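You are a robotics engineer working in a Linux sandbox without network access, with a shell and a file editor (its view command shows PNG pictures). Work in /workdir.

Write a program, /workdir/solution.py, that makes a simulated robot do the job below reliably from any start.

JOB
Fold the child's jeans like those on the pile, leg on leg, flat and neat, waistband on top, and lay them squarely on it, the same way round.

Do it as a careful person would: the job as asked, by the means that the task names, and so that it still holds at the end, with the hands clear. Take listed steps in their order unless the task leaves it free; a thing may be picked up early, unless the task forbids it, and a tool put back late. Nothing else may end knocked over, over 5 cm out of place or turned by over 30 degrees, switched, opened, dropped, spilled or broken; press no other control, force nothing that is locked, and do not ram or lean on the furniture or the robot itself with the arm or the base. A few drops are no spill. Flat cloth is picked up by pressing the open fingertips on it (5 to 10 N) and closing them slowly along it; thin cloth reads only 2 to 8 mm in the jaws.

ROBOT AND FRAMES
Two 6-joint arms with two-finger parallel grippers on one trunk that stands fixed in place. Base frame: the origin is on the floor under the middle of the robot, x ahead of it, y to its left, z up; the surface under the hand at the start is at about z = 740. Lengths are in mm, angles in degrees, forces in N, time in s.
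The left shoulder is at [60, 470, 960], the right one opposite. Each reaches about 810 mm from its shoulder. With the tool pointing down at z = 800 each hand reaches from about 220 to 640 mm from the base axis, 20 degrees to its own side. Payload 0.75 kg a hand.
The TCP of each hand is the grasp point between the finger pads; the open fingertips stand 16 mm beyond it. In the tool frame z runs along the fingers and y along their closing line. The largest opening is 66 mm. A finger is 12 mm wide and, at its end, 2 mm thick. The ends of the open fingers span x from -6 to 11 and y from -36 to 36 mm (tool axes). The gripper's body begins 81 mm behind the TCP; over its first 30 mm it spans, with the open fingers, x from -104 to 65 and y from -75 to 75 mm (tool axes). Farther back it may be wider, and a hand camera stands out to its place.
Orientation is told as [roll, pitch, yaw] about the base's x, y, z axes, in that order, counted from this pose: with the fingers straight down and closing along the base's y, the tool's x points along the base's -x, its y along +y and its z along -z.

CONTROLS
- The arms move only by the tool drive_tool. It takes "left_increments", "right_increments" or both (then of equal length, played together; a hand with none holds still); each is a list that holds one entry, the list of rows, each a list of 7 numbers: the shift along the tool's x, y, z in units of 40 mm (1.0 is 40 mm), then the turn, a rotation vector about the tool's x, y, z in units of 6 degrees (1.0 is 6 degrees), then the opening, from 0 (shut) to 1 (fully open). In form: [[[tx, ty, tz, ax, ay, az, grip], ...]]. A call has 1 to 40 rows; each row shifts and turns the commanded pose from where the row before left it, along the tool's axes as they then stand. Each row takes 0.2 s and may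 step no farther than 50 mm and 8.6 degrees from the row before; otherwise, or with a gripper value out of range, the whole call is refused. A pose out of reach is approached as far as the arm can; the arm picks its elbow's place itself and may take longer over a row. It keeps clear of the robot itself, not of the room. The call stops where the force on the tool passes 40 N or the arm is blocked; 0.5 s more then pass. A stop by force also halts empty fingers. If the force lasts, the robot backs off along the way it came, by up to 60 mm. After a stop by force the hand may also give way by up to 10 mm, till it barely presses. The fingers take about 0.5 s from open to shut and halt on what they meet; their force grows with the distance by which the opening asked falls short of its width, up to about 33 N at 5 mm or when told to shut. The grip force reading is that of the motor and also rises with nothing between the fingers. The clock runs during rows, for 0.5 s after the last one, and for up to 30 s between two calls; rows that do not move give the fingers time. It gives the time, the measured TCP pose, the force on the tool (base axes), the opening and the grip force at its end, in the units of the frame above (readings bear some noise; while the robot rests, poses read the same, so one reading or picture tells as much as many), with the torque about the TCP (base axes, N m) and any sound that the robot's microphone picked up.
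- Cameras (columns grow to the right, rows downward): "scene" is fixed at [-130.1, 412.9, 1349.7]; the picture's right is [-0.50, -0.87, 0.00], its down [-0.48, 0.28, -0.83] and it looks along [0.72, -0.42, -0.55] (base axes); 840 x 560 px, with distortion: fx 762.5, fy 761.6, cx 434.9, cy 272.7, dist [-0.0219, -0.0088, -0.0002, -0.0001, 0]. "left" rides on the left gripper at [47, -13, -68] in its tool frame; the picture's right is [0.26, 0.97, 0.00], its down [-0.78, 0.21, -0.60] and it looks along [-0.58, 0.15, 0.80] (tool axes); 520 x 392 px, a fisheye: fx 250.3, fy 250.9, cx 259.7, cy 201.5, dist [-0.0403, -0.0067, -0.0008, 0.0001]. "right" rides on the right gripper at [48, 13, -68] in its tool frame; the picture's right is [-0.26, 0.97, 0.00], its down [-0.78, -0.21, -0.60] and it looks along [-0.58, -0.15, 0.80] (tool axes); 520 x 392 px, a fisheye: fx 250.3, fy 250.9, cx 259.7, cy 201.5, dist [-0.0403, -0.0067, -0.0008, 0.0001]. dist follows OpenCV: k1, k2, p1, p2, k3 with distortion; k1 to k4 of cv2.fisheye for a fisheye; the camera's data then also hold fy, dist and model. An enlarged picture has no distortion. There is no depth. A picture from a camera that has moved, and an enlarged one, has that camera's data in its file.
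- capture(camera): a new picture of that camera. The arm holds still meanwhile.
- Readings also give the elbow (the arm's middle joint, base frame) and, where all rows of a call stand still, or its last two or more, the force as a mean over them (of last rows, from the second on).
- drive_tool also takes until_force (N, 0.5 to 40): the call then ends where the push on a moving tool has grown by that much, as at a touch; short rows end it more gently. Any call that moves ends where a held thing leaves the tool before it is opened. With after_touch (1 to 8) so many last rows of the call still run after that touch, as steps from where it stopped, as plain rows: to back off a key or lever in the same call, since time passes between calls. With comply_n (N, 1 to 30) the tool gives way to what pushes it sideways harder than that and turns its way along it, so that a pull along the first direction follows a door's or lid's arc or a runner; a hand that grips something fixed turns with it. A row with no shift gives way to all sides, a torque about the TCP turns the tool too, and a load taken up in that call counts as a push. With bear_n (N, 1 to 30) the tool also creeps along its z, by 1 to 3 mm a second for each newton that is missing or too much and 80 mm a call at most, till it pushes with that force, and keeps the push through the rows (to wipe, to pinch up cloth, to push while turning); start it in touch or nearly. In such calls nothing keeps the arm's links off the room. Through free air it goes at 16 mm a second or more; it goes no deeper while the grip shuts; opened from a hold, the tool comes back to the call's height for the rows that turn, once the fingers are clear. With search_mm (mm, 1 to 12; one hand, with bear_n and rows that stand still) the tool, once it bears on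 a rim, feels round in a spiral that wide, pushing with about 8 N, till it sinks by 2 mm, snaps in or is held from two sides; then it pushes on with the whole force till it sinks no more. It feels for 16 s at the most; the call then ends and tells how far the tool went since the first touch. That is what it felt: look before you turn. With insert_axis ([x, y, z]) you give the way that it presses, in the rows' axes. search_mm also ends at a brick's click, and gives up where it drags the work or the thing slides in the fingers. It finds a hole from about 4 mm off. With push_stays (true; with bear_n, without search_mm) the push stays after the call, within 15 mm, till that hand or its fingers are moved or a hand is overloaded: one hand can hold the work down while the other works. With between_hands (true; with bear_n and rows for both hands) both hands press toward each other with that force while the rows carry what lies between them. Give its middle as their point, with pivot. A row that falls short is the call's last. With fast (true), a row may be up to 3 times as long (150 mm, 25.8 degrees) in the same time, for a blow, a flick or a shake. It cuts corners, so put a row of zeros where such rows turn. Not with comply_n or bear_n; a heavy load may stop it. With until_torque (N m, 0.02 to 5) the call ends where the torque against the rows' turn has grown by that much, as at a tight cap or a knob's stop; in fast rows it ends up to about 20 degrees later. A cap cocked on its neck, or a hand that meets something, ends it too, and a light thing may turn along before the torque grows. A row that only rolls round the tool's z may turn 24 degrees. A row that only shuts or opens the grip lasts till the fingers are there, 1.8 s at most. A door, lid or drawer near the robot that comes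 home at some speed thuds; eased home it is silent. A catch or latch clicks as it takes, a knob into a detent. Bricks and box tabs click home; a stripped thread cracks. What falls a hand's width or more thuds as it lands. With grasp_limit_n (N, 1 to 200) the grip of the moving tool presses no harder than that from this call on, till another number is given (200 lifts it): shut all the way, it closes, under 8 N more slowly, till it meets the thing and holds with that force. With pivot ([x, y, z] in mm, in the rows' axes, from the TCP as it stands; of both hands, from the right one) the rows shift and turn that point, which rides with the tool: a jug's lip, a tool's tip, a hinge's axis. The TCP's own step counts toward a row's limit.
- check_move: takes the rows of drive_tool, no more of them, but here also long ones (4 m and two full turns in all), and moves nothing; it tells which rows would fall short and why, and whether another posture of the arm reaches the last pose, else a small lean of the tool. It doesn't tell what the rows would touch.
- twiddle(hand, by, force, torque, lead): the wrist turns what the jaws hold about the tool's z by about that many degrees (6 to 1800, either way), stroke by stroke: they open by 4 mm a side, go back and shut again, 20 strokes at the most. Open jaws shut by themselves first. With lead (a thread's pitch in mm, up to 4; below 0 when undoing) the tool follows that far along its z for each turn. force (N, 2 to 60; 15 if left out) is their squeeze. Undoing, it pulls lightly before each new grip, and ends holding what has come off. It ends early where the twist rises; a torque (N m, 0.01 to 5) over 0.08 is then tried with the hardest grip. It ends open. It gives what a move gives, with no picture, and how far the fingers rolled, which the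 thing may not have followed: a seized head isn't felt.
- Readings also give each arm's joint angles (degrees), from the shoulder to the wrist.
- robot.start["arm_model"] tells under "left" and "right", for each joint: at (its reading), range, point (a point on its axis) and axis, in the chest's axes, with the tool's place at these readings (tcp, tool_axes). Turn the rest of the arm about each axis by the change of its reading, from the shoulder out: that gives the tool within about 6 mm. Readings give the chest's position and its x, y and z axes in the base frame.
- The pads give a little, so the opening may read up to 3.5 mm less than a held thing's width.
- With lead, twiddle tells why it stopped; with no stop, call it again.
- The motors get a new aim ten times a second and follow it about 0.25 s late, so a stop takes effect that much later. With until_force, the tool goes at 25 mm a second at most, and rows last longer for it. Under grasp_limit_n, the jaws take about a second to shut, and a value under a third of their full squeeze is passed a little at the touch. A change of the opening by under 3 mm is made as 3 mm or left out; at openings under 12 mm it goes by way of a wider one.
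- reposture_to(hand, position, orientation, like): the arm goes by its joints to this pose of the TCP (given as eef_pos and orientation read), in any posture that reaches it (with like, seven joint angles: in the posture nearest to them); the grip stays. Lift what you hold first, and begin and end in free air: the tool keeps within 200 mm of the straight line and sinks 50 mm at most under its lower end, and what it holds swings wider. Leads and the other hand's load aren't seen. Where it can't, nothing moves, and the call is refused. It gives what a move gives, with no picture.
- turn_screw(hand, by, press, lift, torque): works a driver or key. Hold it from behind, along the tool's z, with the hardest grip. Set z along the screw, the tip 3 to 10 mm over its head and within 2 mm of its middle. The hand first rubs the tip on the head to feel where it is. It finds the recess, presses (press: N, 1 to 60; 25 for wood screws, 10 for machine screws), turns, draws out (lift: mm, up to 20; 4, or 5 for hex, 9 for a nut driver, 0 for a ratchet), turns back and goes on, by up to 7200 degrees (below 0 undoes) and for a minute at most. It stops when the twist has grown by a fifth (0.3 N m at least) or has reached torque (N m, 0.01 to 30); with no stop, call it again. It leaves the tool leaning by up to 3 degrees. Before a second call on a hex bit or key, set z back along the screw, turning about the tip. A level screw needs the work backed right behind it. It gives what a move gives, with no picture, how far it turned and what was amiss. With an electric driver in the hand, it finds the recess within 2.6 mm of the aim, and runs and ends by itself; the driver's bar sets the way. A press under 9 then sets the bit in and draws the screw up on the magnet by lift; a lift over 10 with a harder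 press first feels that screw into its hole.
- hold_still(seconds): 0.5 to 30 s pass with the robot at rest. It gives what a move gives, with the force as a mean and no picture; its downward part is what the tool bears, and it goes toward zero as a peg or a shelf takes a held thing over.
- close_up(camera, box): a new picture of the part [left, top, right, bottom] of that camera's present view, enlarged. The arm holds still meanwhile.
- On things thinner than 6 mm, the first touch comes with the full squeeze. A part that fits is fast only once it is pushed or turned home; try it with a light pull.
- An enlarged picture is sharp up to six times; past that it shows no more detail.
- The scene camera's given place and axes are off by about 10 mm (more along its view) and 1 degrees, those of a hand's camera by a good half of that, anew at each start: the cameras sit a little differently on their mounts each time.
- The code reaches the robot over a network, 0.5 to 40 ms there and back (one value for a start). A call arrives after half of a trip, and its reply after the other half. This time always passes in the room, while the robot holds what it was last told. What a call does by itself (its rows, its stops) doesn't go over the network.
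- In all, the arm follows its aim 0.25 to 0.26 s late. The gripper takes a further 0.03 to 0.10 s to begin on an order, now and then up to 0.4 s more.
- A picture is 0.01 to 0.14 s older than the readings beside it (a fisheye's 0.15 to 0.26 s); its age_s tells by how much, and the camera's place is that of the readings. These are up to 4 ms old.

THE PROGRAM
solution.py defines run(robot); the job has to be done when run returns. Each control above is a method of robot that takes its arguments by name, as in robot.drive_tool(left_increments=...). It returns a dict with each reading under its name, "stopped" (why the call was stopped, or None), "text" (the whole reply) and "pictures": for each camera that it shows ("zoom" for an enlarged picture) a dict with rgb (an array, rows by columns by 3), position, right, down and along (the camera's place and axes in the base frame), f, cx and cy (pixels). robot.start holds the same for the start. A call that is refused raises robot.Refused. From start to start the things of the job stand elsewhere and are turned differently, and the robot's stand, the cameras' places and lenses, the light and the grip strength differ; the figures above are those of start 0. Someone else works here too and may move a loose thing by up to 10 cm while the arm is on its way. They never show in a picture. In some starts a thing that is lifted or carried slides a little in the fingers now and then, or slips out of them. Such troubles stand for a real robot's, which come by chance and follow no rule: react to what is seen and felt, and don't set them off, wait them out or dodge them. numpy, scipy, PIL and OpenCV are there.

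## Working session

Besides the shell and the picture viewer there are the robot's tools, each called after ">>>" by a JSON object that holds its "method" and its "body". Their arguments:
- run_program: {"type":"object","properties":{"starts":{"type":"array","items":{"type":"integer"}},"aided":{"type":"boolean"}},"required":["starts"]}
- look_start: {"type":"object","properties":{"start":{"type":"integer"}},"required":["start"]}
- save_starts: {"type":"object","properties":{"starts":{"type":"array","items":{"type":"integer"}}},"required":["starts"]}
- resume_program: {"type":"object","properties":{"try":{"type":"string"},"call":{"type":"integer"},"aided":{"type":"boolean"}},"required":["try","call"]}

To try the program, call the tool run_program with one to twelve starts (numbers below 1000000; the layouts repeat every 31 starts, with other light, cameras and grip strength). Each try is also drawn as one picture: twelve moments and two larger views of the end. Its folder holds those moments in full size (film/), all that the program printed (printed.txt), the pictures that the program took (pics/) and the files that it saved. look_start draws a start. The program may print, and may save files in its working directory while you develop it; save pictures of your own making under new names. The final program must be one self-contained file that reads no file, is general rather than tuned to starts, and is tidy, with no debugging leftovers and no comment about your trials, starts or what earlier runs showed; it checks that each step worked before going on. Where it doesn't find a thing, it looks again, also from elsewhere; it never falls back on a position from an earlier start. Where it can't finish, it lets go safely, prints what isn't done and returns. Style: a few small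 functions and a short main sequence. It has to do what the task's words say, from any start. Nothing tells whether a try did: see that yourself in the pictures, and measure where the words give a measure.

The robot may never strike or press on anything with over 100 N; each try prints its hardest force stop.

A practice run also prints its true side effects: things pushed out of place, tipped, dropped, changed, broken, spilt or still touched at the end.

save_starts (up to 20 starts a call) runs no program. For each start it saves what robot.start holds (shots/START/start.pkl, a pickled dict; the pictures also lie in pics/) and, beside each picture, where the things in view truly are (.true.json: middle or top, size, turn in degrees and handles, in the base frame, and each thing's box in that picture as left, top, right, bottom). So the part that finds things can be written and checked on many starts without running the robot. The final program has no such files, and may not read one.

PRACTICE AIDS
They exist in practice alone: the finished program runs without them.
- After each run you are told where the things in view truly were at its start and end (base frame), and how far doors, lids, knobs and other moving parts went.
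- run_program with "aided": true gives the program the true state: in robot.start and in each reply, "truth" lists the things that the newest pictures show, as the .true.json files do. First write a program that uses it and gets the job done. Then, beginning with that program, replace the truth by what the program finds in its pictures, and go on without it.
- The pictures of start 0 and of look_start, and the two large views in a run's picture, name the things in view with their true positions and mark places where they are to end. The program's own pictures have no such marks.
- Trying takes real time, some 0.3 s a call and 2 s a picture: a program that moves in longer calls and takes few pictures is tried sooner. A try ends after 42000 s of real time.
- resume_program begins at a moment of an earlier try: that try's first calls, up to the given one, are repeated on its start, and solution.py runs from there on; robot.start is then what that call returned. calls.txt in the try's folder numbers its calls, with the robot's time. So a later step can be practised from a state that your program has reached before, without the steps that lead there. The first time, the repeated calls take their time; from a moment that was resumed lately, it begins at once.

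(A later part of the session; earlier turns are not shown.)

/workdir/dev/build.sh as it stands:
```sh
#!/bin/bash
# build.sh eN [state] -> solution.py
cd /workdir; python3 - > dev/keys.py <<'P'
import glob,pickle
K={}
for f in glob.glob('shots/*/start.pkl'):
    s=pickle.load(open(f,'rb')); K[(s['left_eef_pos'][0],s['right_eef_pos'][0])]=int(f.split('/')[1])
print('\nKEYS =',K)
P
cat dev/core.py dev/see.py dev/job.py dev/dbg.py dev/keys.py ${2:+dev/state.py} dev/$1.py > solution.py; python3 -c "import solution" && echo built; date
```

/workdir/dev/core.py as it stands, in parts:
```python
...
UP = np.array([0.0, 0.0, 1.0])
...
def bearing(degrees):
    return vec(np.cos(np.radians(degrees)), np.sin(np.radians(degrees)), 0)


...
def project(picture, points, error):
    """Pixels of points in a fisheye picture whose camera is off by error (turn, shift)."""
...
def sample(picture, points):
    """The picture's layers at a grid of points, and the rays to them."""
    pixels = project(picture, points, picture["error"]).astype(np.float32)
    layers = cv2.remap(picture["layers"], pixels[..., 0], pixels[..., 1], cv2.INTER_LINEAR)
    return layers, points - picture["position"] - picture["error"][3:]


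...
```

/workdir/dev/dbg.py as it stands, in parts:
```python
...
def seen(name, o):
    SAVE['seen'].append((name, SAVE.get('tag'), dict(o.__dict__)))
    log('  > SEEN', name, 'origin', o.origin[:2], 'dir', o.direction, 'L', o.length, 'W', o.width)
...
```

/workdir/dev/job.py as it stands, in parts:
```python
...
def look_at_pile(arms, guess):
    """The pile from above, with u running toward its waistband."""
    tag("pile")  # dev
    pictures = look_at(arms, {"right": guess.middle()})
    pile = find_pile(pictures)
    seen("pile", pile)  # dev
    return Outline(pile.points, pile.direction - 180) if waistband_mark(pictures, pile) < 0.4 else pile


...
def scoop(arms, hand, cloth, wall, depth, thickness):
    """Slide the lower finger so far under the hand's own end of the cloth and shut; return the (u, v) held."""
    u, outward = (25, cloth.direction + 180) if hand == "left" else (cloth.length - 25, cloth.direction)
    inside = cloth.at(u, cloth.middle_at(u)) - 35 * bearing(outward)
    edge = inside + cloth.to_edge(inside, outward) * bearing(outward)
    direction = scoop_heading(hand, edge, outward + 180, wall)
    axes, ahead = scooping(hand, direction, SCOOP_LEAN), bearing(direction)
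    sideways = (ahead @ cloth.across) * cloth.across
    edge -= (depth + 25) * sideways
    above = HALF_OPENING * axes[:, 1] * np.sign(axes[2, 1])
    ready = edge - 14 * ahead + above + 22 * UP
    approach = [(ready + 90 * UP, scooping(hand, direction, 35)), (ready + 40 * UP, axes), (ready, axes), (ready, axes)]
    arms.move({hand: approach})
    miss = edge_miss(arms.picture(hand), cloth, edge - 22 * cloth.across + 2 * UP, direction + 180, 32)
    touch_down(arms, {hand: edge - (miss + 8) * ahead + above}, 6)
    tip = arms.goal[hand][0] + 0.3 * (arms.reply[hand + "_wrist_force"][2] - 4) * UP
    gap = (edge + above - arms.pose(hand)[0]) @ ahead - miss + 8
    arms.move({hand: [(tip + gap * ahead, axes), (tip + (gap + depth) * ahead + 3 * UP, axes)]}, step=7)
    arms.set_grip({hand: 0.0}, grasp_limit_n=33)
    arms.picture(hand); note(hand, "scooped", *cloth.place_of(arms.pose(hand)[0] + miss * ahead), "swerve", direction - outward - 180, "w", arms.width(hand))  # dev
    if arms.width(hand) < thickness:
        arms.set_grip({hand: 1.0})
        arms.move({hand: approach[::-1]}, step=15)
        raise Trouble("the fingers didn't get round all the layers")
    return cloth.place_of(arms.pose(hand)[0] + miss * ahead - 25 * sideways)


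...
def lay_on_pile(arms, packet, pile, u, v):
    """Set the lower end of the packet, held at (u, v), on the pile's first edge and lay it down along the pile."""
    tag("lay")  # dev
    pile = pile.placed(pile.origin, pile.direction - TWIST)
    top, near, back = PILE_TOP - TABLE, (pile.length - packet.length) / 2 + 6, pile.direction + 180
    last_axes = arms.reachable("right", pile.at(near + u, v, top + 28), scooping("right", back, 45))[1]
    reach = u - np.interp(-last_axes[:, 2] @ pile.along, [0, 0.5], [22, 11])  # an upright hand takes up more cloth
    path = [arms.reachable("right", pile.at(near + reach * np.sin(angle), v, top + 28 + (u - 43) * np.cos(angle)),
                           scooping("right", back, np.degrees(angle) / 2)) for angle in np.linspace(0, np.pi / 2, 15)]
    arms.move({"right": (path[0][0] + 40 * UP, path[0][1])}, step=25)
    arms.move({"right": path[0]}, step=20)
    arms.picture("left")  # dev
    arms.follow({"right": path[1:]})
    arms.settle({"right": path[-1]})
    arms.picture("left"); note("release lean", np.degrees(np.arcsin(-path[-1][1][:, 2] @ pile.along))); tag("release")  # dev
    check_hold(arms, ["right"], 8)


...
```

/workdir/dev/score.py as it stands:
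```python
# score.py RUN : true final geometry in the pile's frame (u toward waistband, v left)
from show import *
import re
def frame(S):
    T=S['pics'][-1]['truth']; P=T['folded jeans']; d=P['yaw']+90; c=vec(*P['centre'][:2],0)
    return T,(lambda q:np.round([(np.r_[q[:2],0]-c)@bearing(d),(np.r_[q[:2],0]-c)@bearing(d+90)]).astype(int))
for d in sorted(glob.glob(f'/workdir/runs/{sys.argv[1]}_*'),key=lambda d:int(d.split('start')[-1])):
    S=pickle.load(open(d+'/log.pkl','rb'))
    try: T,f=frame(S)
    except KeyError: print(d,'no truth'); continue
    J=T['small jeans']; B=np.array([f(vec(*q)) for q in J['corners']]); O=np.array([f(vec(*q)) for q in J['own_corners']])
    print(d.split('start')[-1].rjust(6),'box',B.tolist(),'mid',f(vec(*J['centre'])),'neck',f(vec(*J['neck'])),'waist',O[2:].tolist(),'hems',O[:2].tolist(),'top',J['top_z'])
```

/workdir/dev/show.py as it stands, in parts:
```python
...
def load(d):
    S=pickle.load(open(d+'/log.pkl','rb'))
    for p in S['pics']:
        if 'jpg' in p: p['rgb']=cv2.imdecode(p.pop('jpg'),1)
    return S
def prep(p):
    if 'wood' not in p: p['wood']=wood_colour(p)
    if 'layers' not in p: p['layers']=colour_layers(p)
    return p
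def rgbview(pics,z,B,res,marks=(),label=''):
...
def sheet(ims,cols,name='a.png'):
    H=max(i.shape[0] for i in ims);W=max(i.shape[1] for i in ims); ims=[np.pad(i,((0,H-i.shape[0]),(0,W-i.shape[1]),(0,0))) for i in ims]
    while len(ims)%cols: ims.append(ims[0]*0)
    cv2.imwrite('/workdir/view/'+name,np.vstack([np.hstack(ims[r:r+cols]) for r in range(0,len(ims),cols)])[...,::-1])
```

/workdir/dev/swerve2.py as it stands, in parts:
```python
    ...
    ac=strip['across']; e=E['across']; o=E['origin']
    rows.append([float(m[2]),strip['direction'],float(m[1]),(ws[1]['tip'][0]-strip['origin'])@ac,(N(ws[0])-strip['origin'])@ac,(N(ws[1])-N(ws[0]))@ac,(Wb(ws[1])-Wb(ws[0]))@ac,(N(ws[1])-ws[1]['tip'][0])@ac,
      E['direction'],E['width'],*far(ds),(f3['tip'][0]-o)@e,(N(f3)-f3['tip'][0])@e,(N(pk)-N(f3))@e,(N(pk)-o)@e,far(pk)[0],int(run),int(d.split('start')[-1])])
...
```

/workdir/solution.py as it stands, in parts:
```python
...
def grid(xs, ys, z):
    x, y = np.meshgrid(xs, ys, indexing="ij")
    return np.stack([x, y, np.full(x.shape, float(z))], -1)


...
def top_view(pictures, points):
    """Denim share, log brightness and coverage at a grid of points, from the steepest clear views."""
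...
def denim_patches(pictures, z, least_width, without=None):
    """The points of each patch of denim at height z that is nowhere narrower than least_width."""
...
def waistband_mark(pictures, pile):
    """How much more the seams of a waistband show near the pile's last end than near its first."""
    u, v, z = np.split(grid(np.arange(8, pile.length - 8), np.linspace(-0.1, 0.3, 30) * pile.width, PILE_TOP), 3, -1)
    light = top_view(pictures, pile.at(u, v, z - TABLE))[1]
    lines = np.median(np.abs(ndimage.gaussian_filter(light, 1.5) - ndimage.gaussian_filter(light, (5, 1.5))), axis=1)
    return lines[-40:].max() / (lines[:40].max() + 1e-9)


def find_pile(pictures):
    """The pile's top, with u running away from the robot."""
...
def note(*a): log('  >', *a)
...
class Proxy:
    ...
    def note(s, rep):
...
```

```bash
cd /workdir/dev; cat > pk.py <<'P'
# pk.py RUN starts : packet before the lift, and on the pile in the pile's frame with the pile's nominal box
from show import *
ims=[]
def view(ps,o,d,z,label,box):
    U,V=np.meshgrid(np.arange(165,-165,-0.9),np.arange(135,-135,-0.9),indexing='ij'); P=o*[1,1,0]+U[...,None]*bearing(d)+V[...,None]*bearing(d+90)+z*UP; tot=0;cov=1e-9
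    for p in ps:
        prep(p); px=project(p,P,p['error']).astype(np.float32); l,rays=sample(p,P)
        im=cv2.remap(p['rgb'],px[...,0],px[...,1],cv2.INTER_CUBIC).astype(np.float32); im*=160/np.percentile(p['rgb'].mean(2),80)
        w=(l[...,2]>0.99)+1e-3; tot=tot+im*w[...,None]; cov=cov+w[...,None]
    im=np.clip(tot/cov,0,255).astype(np.uint8)
    if box: cv2.rectangle(im,(int((135-93)/.9),int((165-120.5)/.9)),(int((135+93)/.9),int((165+120.5)/.9)),(255,0,0),1)
    cv2.putText(im,label,(5,18),0,0.6,(0,0,0),2); return im
for s in sys.argv[2].split(','):
    S=load(f'/workdir/runs/{sys.argv[1]}_start{s}'); seen={n:o for n,t,o in S['seen']}; mid=lambda o:o['origin']+o['along']*o['length']/2
    if len(sys.argv)>3: ims.append(view([p for p in S['pics'] if p['tag']=='packet'][-2:],mid(seen['jeans']),seen['jeans']['direction'],765,s+' packet',1))
    ims.append(view([p for p in S['pics'] if p['tag']=='end'][-2:],mid(seen['pile']),seen['pile']['direction'],818,s+' end',1))
sheet(ims,6)
P
python3 pk.py 026 24,2,12,15,4,9,26,3,1 both
```

```text
(no output)
```

View /workdir/view/a.png

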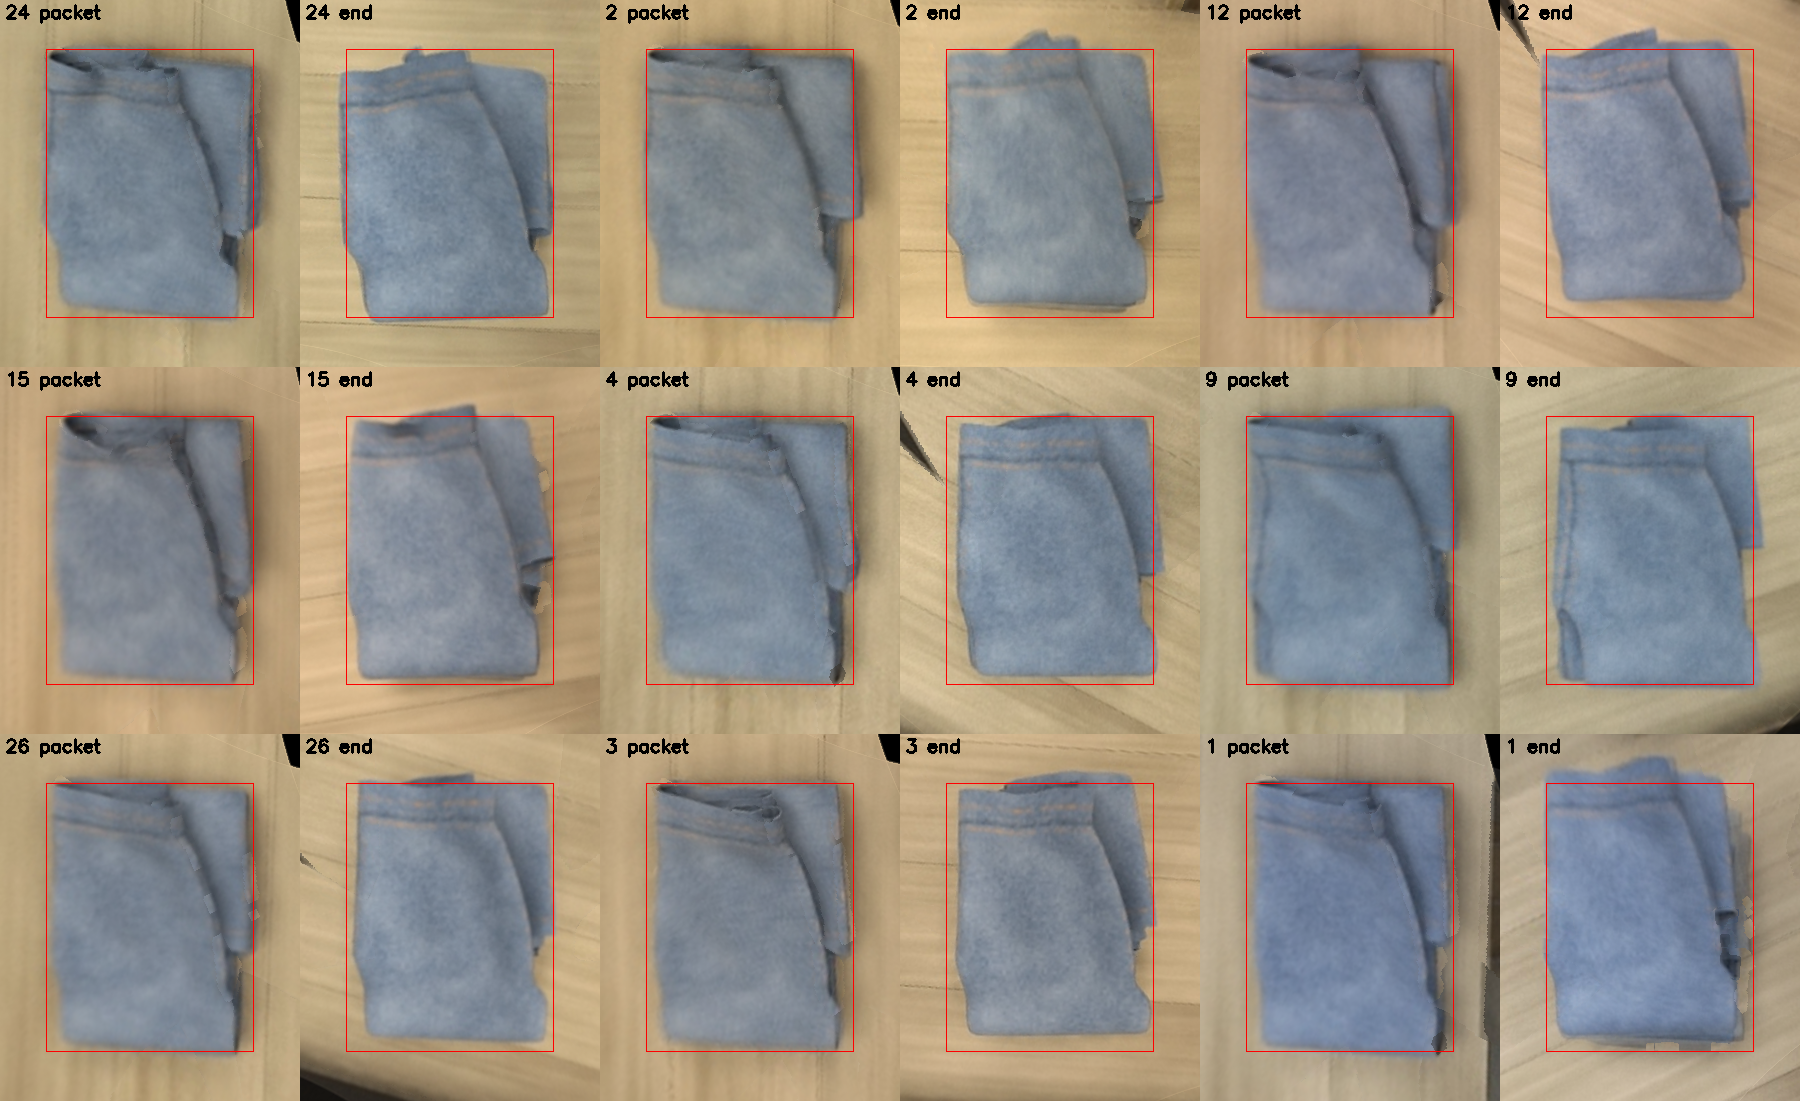

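```bash
cd /workdir/dev; python3 - <<'P'
s=open('job.py').read()
def rep(a,b):
    global s
    assert s.count(a)==1,(s.count(a),a)
    s=s.replace(a,b)
rep('(pile.length - packet.length) / 2 + 6, pile','(pile.length - packet.length) / 2 + 2, pile')
rep('miss * ahead - 25 * sideways)','miss * ahead - 14 * sideways)')
rep('''    seen("pile", pile)  # dev
''','''    seen("pile", pile); note("mark", waistband_mark(pictures, pile))  # dev
''')
open('job.py','w').write(s)
P
cat > mark.py <<'P'
from show import *
import sys; sys.path.insert(0,'/workdir')
import solution as J
out=[]
for run in sys.argv[1].split(','):
  for d in sorted(glob.glob(f'/workdir/runs/{run}_*')):
    S=load(d); ps=[prep(p) for p in S['pics'] if p['tag']=='pile' and p['hand']=='right'][-2:]
    try: pile=J.find_pile(ps); out.append((round(J.waistband_mark(ps,pile),2),d[-10:]))
    except Exception as e: print(d,e)
print(sorted(out))
P
./build.sh e0; python3 mark.py 023,025,026
```

```text
built
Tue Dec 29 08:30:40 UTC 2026
[(np.float64(3.53), '026_start1'), (np.float64(3.57), '26_start13'), (np.float64(3.76), '_start1007'), (np.float64(4.12), '23_start15'), (np.float64(4.18), '25_start15'), (np.float64(4.19), '026_start2'), (np.float64(4.44), '26_start15'), (np.float64(5.79), '_start1002'), (np.float64(6.26), '26_start24'), (np.float64(7.23), '023_start2'), (np.float64(8.02), '25_start10'), (np.float64(8.1), '025_start2'), (np.float64(8.77), '026_start9'), (np.float64(9.94), '25_start24'), (np.float64(10.54), '23_start30'), (np.float64(10.62), '23_start25'), (np.float64(11.1), '23_start22'), (np.float64(11.4), '23_start17'), (np.float64(11.69), '26_start12'), (np.float64(12.18), '025_start5'), (np.float64(12.54), '23_start28'), (np.float64(12.88), '26_start20'), (np.float64(13.04), '23_start23'), (np.float64(13.15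), '23_start24'), (np.float64(13.22), '26_start18'), (np.float64(13.39), '23_start19'), (np.float64(13.42), '25_start20'), (np.float64(13.6), '026_start3'), (np.float64(13.69), '026_start4'), (np.float64(13.87), '26_start26'), (np.float64(14.0), '025_start6'), (np.float64(14.33), '23_start29'), (np.float64(15.04), '25_start16'), (np.float64(15.4), '23_start18')]
```

>>> {"method": "run_program", "body": {"starts": [2000,2001,2002,2003,2004,2005,2006,2007,2008,2009,2010,2011], "aided": true}}

```text
start 2000: the program ran to its end; ended at 155 s after 126 calls; force stops 0; side effects: none; picture: runs/027_start2000/film.png
truly, at the start (base frame, mm): small jeans middle [410.0, 99.0, 744.0], its own corners (two of the hem, then the upper outer ends) [[281.0, -248.0, 749.0], [651.0, -183.0, 749.0], [480.0, 441.0, 748.0], [232.0, 396.0, 751.0]], the middle of its top edge [354.0, 419.0, 742.0], 100% lying open
truly, at the end (base frame, mm): small jeans middle [483.0, -341.0, 806.0], its own corners (two of the hem, then the upper outer ends) [[448.0, -416.0, 823.0], [445.0, -413.0, 803.0], [594.0, -360.0, 826.0], [579.0, -373.0, 839.0]], the middle of its top edge [592.0, -258.0, 817.0], 24% lying open; folded jeans middle [479.0, -337.0, 779.0], turned -91.0 degrees; folded jeans middle [476.0, -341.0, 753.0], turned -94.0 degrees; soap bar middle [762.0, -510.0, 754.0], turned -88.0 degrees
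Done

start 2001: the program ran to its end; ended at 150 s after 124 calls; force stops 0; side effects: none; picture: runs/027_start2001/film.png
truly, at the start (base frame, mm): small jeans middle [452.0, 111.0, 744.0], its own corners (two of the hem, then the upper outer ends) [[264.0, -208.0, 749.0], [639.0, -209.0, 749.0], [580.0, 435.0, 748.0], [329.0, 435.0, 751.0]], the middle of its top edge [453.0, 436.0, 742.0], 100% lying open
truly, at the end (base frame, mm): small jeans middle [536.0, -409.0, 806.0], its own corners (two of the hem, then the upper outer ends) [[482.0, -482.0, 822.0], [484.0, -476.0, 801.0], [640.0, -444.0, 828.0], [623.0, -459.0, 839.0]], the middle of its top edge [660.0, -350.0, 818.0], 25% lying open; folded jeans middle [538.0, -404.0, 779.0], turned -105.0 degrees; folded jeans middle [533.0, -411.0, 753.0], turned -107.0 degrees; soap bar middle [812.0, -510.0, 754.0], turned -88.0 degrees
Done

start 2002: the program ran to its end; ended at 155 s after 127 calls; force stops 0; side effects: none; picture: runs/027_start2002/film.png
truly, at the start (base frame, mm): small jeans middle [414.0, 101.0, 744.0], its own corners (two of the hem, then the upper outer ends) [[188.0, -193.0, 749.0], [560.0, -239.0, 749.0], [580.0, 407.0, 748.0], [331.0, 438.0, 751.0]], the middle of its top edge [454.0, 424.0, 742.0], 100% lying open; pitcher middle [753.0, 510.0, 825.0], turned -99.0 degrees
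truly, at the end (base frame, mm): small jeans middle [511.0, -404.0, 806.0], its own corners (two of the hem, then the upper outer ends) [[516.0, -489.0, 818.0], [506.0, -488.0, 804.0], [617.0, -373.0, 824.0], [604.0, -383.0, 840.0]], the middle of its top edge [559.0, -276.0, 815.0], 24% lying open; folded jeans middle [500.0, -401.0, 779.0], turned -61.0 degrees; folded jeans middle [497.0, -410.0, 753.0], turned -64.0 degrees; soap bar middle [762.0, -510.0, 754.0], turned -88.0 degrees
Done

start 2003: the program ran to its end; ended at 157 s after 130 calls; force stops 0; side effects: none; picture: runs/027_start2003/film.png
truly, at the start (base frame, mm): small jeans middle [439.0, 87.0, 744.0], its own corners (two of the hem, then the upper outer ends) [[245.0, -228.0, 749.0], [620.0, -236.0, 749.0], [573.0, 409.0, 748.0], [322.0, 413.0, 751.0]], the middle of its top edge [446.0, 412.0, 742.0], 100% lying open; folded jeans middle [444.0, -378.0, 779.0], turned -82.0 degrees; folded jeans middle [435.0, -384.0, 753.0], turned -85.0 degrees
truly, at the end (base frame, mm): small jeans middle [454.0, -381.0, 806.0], its own corners (two of the hem, then the upper outer ends) [[429.0, -468.0, 822.0], [422.0, -462.0, 801.0], [559.0, -396.0, 823.0], [544.0, -401.0, 840.0]], the middle of its top edge [544.0, -285.0, 820.0], 23% lying open; folded jeans middle [444.0, -378.0, 779.0], turned -82.0 degrees; folded jeans middle [435.0, -384.0, 753.0], turned -85.0 degrees; soap bar middle [762.0, -510.0, 754.0], turned -88.0 degrees
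Done

start 2004: the program ran to its end; ended at 155 s after 129 calls; force stops 0; side effects: none; picture: runs/027_start2004/film.png
truly, at the start (base frame, mm): small jeans middle [489.0, 148.0, 744.0], its own corners (two of the hem, then the upper outer ends) [[332.0, -187.0, 749.0], [706.0, -153.0, 749.0], [586.0, 483.0, 748.0], [336.0, 459.0, 751.0]], the middle of its top edge [459.0, 472.0, 742.0], 100% lying open; folded jeans middle [458.0, -351.0, 779.0], turned -78.0 degrees; folded jeans middle [450.0, -360.0, 753.0], turned -80.0 degrees
truly, at the end (base frame, mm): small jeans middle [461.0, -354.0, 806.0], its own corners (two of the hem, then the upper outer ends) [[447.0, -439.0, 822.0], [437.0, -444.0, 802.0], [570.0, -354.0, 824.0], [556.0, -360.0, 839.0]], the middle of its top edge [544.0, -245.0, 814.0], 24% lying open; folded jeans middle [458.0, -351.0, 779.0], turned -78.0 degrees; folded jeans middle [450.0, -360.0, 753.0], turned -80.0 degrees; soap bar middle [812.0, -460.0, 754.0], turned -88.0 degrees
Done

start 2005: the program ran to its end; ended at 158 s after 129 calls; force stops 0; side effects: none; picture: runs/027_start2005/film.png
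truly, at the start (base frame, mm): small jeans middle [406.0, 180.0, 744.0], its own corners (two of the hem, then the upper outer ends) [[226.0, -144.0, 749.0], [601.0, -135.0, 749.0], [526.0, 507.0, 748.0], [275.0, 501.0, 751.0]], the middle of its top edge [399.0, 505.0, 742.0], 100% lying open; pitcher middle [703.0, 560.0, 825.0], turned -99.0 degrees; folded jeans middle [365.0, -355.0, 779.0], turned -83.0 degrees; folded jeans middle [356.0, -360.0, 753.0], turned -86.0 degrees
truly, at the end (base frame, mm): small jeans middle [370.0, -363.0, 806.0], its own corners (two of the hem, then the upper outer ends) [[350.0, -452.0, 820.0], [345.0, -452.0, 797.0], [479.0, -355.0, 826.0], [465.0, -379.0, 837.0]], the middle of its top edge [460.0, -264.0, 817.0], 25% lying open; folded jeans middle [365.0, -355.0, 779.0], turned -83.0 degrees; folded jeans middle [356.0, -360.0, 753.0], turned -86.0 degrees; soap bar middle [712.0, -460.0, 754.0], turned -88.0 degrees
Done

start 2006: the program ran to its end; ended at 156 s after 128 calls; force stops 0; side effects: none; picture: runs/027_start2006/film.png
truly, at the start (base frame, mm): small jeans middle [417.0, 104.0, 744.0], its own corners (two of the hem, then the upper outer ends) [[255.0, -229.0, 749.0], [629.0, -200.0, 749.0], [519.0, 438.0, 748.0], [268.0, 417.0, 751.0]], the middle of its top edge [392.0, 428.0, 742.0], 100% lying open; pitcher middle [753.0, 510.0, 825.0], turned -99.0 degrees; folded jeans middle [505.0, -383.0, 779.0], turned -106.0 degrees; folded jeans middle [500.0, -391.0, 753.0], turned -109.0 degrees
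truly, at the end (base frame, mm): small jeans middle [511.0, -391.0, 806.0], its own corners (two of the hem, then the upper outer ends) [[451.0, -459.0, 820.0], [447.0, -454.0, 798.0], [612.0, -432.0, 827.0], [594.0, -442.0, 840.0]], the middle of its top edge [632.0, -333.0, 817.0], 24% lying open; folded jeans middle [505.0, -383.0, 779.0], turned -106.0 degrees; folded jeans middle [500.0, -391.0, 753.0], turned -109.0 degrees; soap bar middle [762.0, -510.0, 754.0], turned -88.0 degrees
Done

start 2007: the program ran to its end; ended at 151 s after 124 calls; force stops 0; side effects: none; picture: runs/027_start2007/film.png
truly, at the start (base frame, mm): small jeans middle [377.0, 112.0, 744.0], its own corners (two of the hem, then the upper outer ends) [[205.0, -216.0, 749.0], [580.0, -198.0, 749.0], [489.0, 442.0, 748.0], [238.0, 430.0, 751.0]], the middle of its top edge [362.0, 437.0, 742.0], 100% lying open; pitcher middle [703.0, 510.0, 825.0], turned -99.0 degrees
truly, at the end (base frame, mm): small jeans middle [350.0, -414.0, 806.0], its own corners (two of the hem, then the upper outer ends) [[331.0, -492.0, 822.0], [326.0, -492.0, 805.0], [460.0, -403.0, 825.0], [450.0, -424.0, 836.0]], the middle of its top edge [437.0, -309.0, 818.0], 24% lying open; folded jeans middle [347.0, -407.0, 779.0], turned -80.0 degrees; folded jeans middle [339.0, -414.0, 753.0], turned -82.0 degrees; soap bar middle [712.0, -510.0, 754.0], turned -88.0 degrees
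Done

start 2008: the program ran to its end; ended at 187 s after 157 calls; force stops 0; side effects: none; picture: runs/027_start2008/film.png
truly, at the start (base frame, mm): small jeans middle [449.0, 132.0, 744.0], its own corners (two of the hem, then the upper outer ends) [[218.0, -158.0, 749.0], [590.0, -210.0, 749.0], [620.0, 436.0, 748.0], [371.0, 470.0, 751.0]], the middle of its top edge [494.0, 454.0, 742.0], 100% lying open; folded jeans middle [513.0, -346.0, 779.0], turned -88.0 degrees; folded jeans middle [507.0, -348.0, 753.0], turned -91.0 degrees
truly, at the end (base frame, mm): small jeans middle [509.0, -354.0, 805.0], its own corners (two of the hem, then the upper outer ends) [[478.0, -439.0, 825.0], [470.0, -438.0, 799.0], [623.0, -334.0, 821.0], [612.0, -378.0, 833.0]], the middle of its top edge [607.0, -275.0, 824.0], 26% lying open; folded jeans middle [513.0, -346.0, 779.0], turned -88.0 degrees; folded jeans middle [507.0, -348.0, 753.0], turned -91.0 degrees; soap bar middle [812.0, -510.0, 754.0], turned -88.0 degrees
Done

start 2009: the program ran to its end; ended at 159 s after 127 calls; force stops 0; side effects: none; picture: runs/027_start2009/film.png
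truly, at the start (base frame, mm): small jeans middle [374.0, 75.0, 744.0], its own corners (two of the hem, then the upper outer ends) [[212.0, -258.0, 749.0], [586.0, -229.0, 749.0], [476.0, 408.0, 748.0], [226.0, 388.0, 751.0]], the middle of its top edge [349.0, 399.0, 742.0], 100% lying open
truly, at the end (base frame, mm): small jeans middle [483.0, -394.0, 806.0], its own corners (two of the hem, then the upper outer ends) [[440.0, -474.0, 817.0], [436.0, -468.0, 797.0], [589.0, -419.0, 824.0], [571.0, -439.0, 833.0]], the middle of its top edge [594.0, -324.0, 820.0], 24% lying open; folded jeans middle [477.0, -385.0, 779.0], turned -95.0 degrees; folded jeans middle [473.0, -391.0, 753.0], turned -98.0 degrees; soap bar middle [762.0, -510.0, 754.0], turned -88.0 degrees
Done

start 2010: the program ran to its end; ended at 179 s after 148 calls; force stops 0; side effects: none; picture: runs/027_start2010/film.png
truly, at the start (base frame, mm): small jeans middle [371.0, 66.0, 745.0], its own corners (two of the hem, then the upper outer ends) [[186.0, -254.0, 749.0], [556.0, -254.0, 750.0], [498.0, 390.0, 748.0], [247.0, 389.0, 751.0]], the middle of its top edge [370.0, 391.0, 742.0], 100% lying open; folded jeans middle [378.0, -348.0, 780.0], turned -74.0 degrees; folded jeans middle [371.0, -357.0, 753.0], turned -77.0 degrees; pitcher middle [703.0, 510.0, 825.0], turned -99.0 degrees
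truly, at the end (base frame, mm): small jeans middle [376.0, -352.0, 806.0], its own corners (two of the hem, then the upper outer ends) [[370.0, -443.0, 819.0], [355.0, -434.0, 797.0], [479.0, -336.0, 825.0], [474.0, -347.0, 839.0]], the middle of its top edge [448.0, -234.0, 814.0], 24% lying open; folded jeans middle [374.0, -344.0, 779.0], turned -72.0 degrees; folded jeans middle [371.0, -357.0, 753.0], turned -77.0 degrees; soap bar middle [712.0, -510.0, 754.0], turned -88.0 degrees
Trouble: I see no pile
Done

start 2011: the program ran to its end; ended at 157 s after 127 calls; force stops 0; side effects: none; picture: runs/027_start2011/film.png
truly, at the start (base frame, mm): small jeans middle [404.0, 141.0, 744.0], its own corners (two of the hem, then the upper outer ends) [[184.0, -157.0, 749.0], [558.0, -196.0, 749.0], [564.0, 451.0, 748.0], [314.0, 476.0, 751.0]], the middle of its top edge [437.0, 464.0, 742.0], 100% lying open; folded jeans middle [372.0, -398.0, 779.0], turned -80.0 degrees; folded jeans middle [364.0, -405.0, 753.0], turned -83.0 degrees
truly, at the end (base frame, mm): small jeans middle [380.0, -407.0, 806.0], its own corners (two of the hem, then the upper outer ends) [[358.0, -503.0, 817.0], [357.0, -493.0, 798.0], [486.0, -390.0, 824.0], [473.0, -420.0, 832.0]], the middle of its top edge [459.0, -307.0, 823.0], 24% lying open; folded jeans middle [372.0, -398.0, 779.0], turned -80.0 degrees; folded jeans middle [364.0, -405.0, 753.0], turned -83.0 degrees
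Done
```

```bash
cd /workdir/dev; python3 score.py 027; grep -H -E "TROUBLE|  > over" ../runs/027_*/log.txt | cut -c13-; grep -E "^  >|!!|^==|truth pile" ../runs/027_start2010/log.txt | cut -c1-170 | head -24; grep -E "^  >|!!|^==|truth pile" ../runs/027_start2008/log.txt | cut -c1-170 | head -30; python3 pk.py 027 2000,2001,2002,2003,2004,2005,2006,2007,2008,2009,2010,2011
```

```text
  2000 box [[114, -75], [114, 85], [-121, 76], [-124, -82]] mid [ 4 -4] neck [112  81] waist [[115, -21], [101, -34]] hems [[-30, -80], [-33, -77]] top 846.0
  2001 box [[106, 88], [-128, 72], [-127, -86], [108, -80]] mid [-1 -5] neck [104  84] waist [[109, -12], [96, -31]] hems [[-34, -90], [-34, -84]] top 846.0
  2002 box [[120, -74], [114, 80], [-117, 75], [-118, -83]] mid [ 8 -8] neck [112  81] waist [[116, -32], [100, -35]] hems [[-29, -85], [-37, -79]] top 847.0
  2003 box [[123, -72], [114, 79], [-113, 80], [-118, -77]] mid [ 9 -4] neck [112  78] waist [[111, -34], [96, -37]] hems [[-27, -87], [-33, -80]] top 847.0
  2004 box [[112, -73], [108, 85], [-124, 80], [-124, -79]] mid [ 2 -4] neck [106  86] waist [[109, -26], [94, -29]] hems [[-29, -84], [-40, -87]] top 845.0
  2005 box [[116, -83], [109, 85], [-123, 75], [-124, -83]] mid [ 4 -9] neck [105  79] waist [[113, -14], [96, -36]] hems [[-27, -94], [-32, -94]] top 844.0
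  2006 box [[110, 87], [-119, 70], [-114, -89], [120, -73]] mid [ 8 -6] neck [108  83] waist [[116, -18], [102, -32]] hems [[-31, -88], [-36, -84]] top 847.0
  2007 box [[113, -80], [108, 86], [-127, 70], [-125, -88]] mid [ 2 -7] neck [106  81] waist [[112, -16], [98, -35]] hems [[-31, -81], [-35, -80]] top 843.0
  2008 box [[105, -87], [105, 85], [-123, 83], [-131, -90]] mid [-4 -8] neck [96 68] waist [[110, 8], [98, -35]] hems [[-38, -92], [-46, -90]] top 843.0
  2009 box [[115, 76], [-119, 70], [-121, -89], [117, -79]] mid [ 7 -8] neck [111  71] waist [[115, -24], [98, -46]] hems [[-29, -92], [-34, -86]] top 842.0
  2010 box [[110, -84], [106, 83], [-127, 73], [-127, -84]] mid [-1 -8] neck [104  82] waist [[102, -25], [94, -34]] hems [[-34, -93], [-46, -80]] top 845.0
  2011 box [[120, -79], [106, 83], [-119, 71], [-117, -89]] mid [  6 -10] neck [101  75] waist [[114, -12], [96, -39]] hems [[-32, -101], [-31, -91]] top 840.0
start2000/log.txt:  > over 0.2 -3.0 -7.0
start2001/log.txt:  > over 4.4 -9.2 -3.2
start2002/log.txt:  > over -5.1 -1.9 -7.5
start2003/log.txt:  > over -6.6 0.4 -7.1
start2004/log.txt:  > over 1.3 -6.4 -5.9
start2005/log.txt:  > over 0.6 -4.9 -1.7
start2006/log.txt:  > over -6.6 -2.2 -5.9
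start2007/log.txt:  > over 3.9 -7.3 -5.2
start2008/log.txt:  > over 6.4 -11.3 1.6
start2009/log.txt:  > over -1.9 -3.4 -5.1
start2010/log.txt:  > TROUBLE I see no pile
start2010/log.txt:  > over 4.7 -11.2 -5.0
start2011/log.txt:  > over -4.0 -3.3 -2.0
      truth pile [378.0, -348.0, 780.0] -74.0
== survey
  > misfit [5 6 5 8 5 6 5 8 8 8 8 8 5 5] {'left': array([-0.1,  0.1, -0.3, -0.5,  0.5,  3. ]), 'right': array([ 0.4, -0.1,  0.2, -0.7, -1.5, -0.4])}
  > TROUBLE I see no pile
== back off
== survey
  > misfit [5 6 6 8 5 6 5 9 8 9 9 7 5 5] {'left': array([-0.2, -0.2, -0. , -0.4,  0.4,  3.3]), 'right': array([ 0.3, -0.2,  0.1, -0.9, -1.6, -0.8])}
== pile
  > SEEN pile origin [ 273.9 -381. ] dir 17.5 L 226.8 W 173.2
  > mark 11.9
  > SEEN jeans origin [370.  391.4] dir -89.3 L 646.0 W 364.7
  > wall 648.0
  > bulk gap 118.9
  > bulk gap 59.4
  > bulk gap 51.1
== pinch1
  > edge miss -0.5 bare% 0.5
  > edge miss -0.5 bare% 1.9
== fold1
  > left held 85.1 124.6 slant 18.0 lean 0.0
  > right held 624.1 165.6 slant -45.0 lean 0.0
      truth pile [374.0, -344.0, 779.0] -72.0
== strip
  > SEEN jeans origin [280.4 393.3] dir -89.4 L 650.2 W 176.4
      truth pile [513.0, -346.0, 779.0] -88.0
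== survey
  > misfit [ 3  6  4 10  4  6  7  8  6 10  7  7  4  5] {'left': array([ 0.9, -0.2,  0.2, -1.4, -0.9,  1.1]), 'right': array([ 0. , -0.3,  0.4,  0.8, -0.3,  1.2])}
== pile
  > SEEN pile origin [ 393.8 -348.5] dir 1.8 L 227.1 W 170.9
  > mark 9.5
  > SEEN jeans origin [494.4 451.7] dir -98.2 L 642.9 W 365.9
  > wall 644.0
  > bulk gap 12.7
== room
  > edge miss -6.5 bare% 0.3
  > left scooped 40.5 0.1 swerve -18.0 w 2.5
== pile
  > SEEN pile origin [ 394.  -348.5] dir 1.7 L 227.7 W 170.7
  > mark 11.1
  > SEEN jeans origin [489. 485.] dir -97.4 L 640.1 W 347.5
== pinch1
  > edge miss 4.5 bare% 0.1
  > edge miss -1.5 bare% 2.7
  > edge miss 4.5 bare% 0.3
== fold1
  > left held 83.6 127.0 slant 18.0 lean 0.0
  > right held 619.5 153.6 slant -45.0 lean 6.0
== strip
  > SEEN jeans origin [411.1 494.8] dir -98.2 L 640.3 W 178.4
== waist
  > edge miss 0.5 bare% 1.3
  > left scooped 34.3 24.9 swerve -38.0 w 6.5
  > room inf
== hem
```

View /workdir/view/a.png

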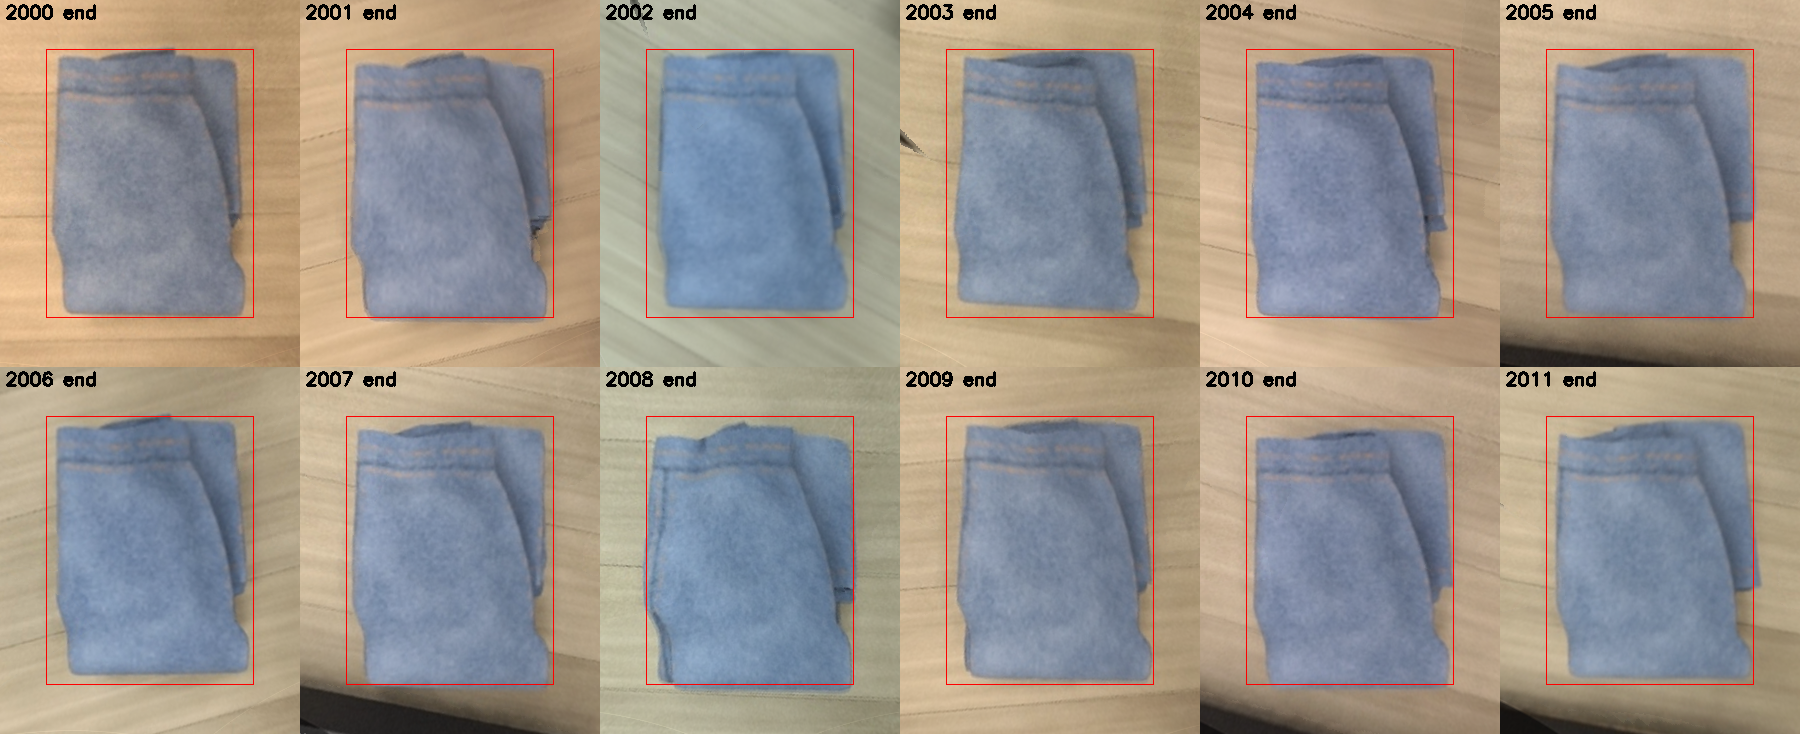

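```bash
cd /workdir/dev; cat > pv2.py <<'P'
from show import *
import sys; sys.path.insert(0,'/workdir')
import solution as J
ims=[]
for name in sys.argv[1].split(','):
    S=load('/workdir/runs/'+name); ps=[prep(p) for p in S['pics'] if p['tag']=='survey']
    for k in range(0,len(ps),14):
        q=ps[k:k+14]
        points = grid(np.arange(160, 790, 2.5), np.arange(-600, 600, 2.5), 792)
        d,l,c=J.top_view(q,points)
        im=rgbview(q,792,[160,790,-600,600],2.5,(),name)
        m=np.dstack([(d>0.5)*200,d*255,c*100]).astype(np.uint8)[::-1,::-1]
        pa=J.denim_patches(q,792,135); print(name,k,[(len(x)*6.25,x.mean(0)[:2].round()) for x in pa])
        ims+=[cv2.resize(im,None,fx=1.8,fy=1.8),cv2.resize(m,None,fx=1.8,fy=1.8)]
sheet(ims,2)
P
python3 pv2.py 027_start2010
```

```text
027_start2010 0 [(234550.0, array([375., -15.]))]
027_start2010 14 [(29562.5, array([288., 191.])), (25887.5, array([292., 213.])), (71487.5, array([380., 248.])), (38162.5, array([ 386., -348.]))]
```

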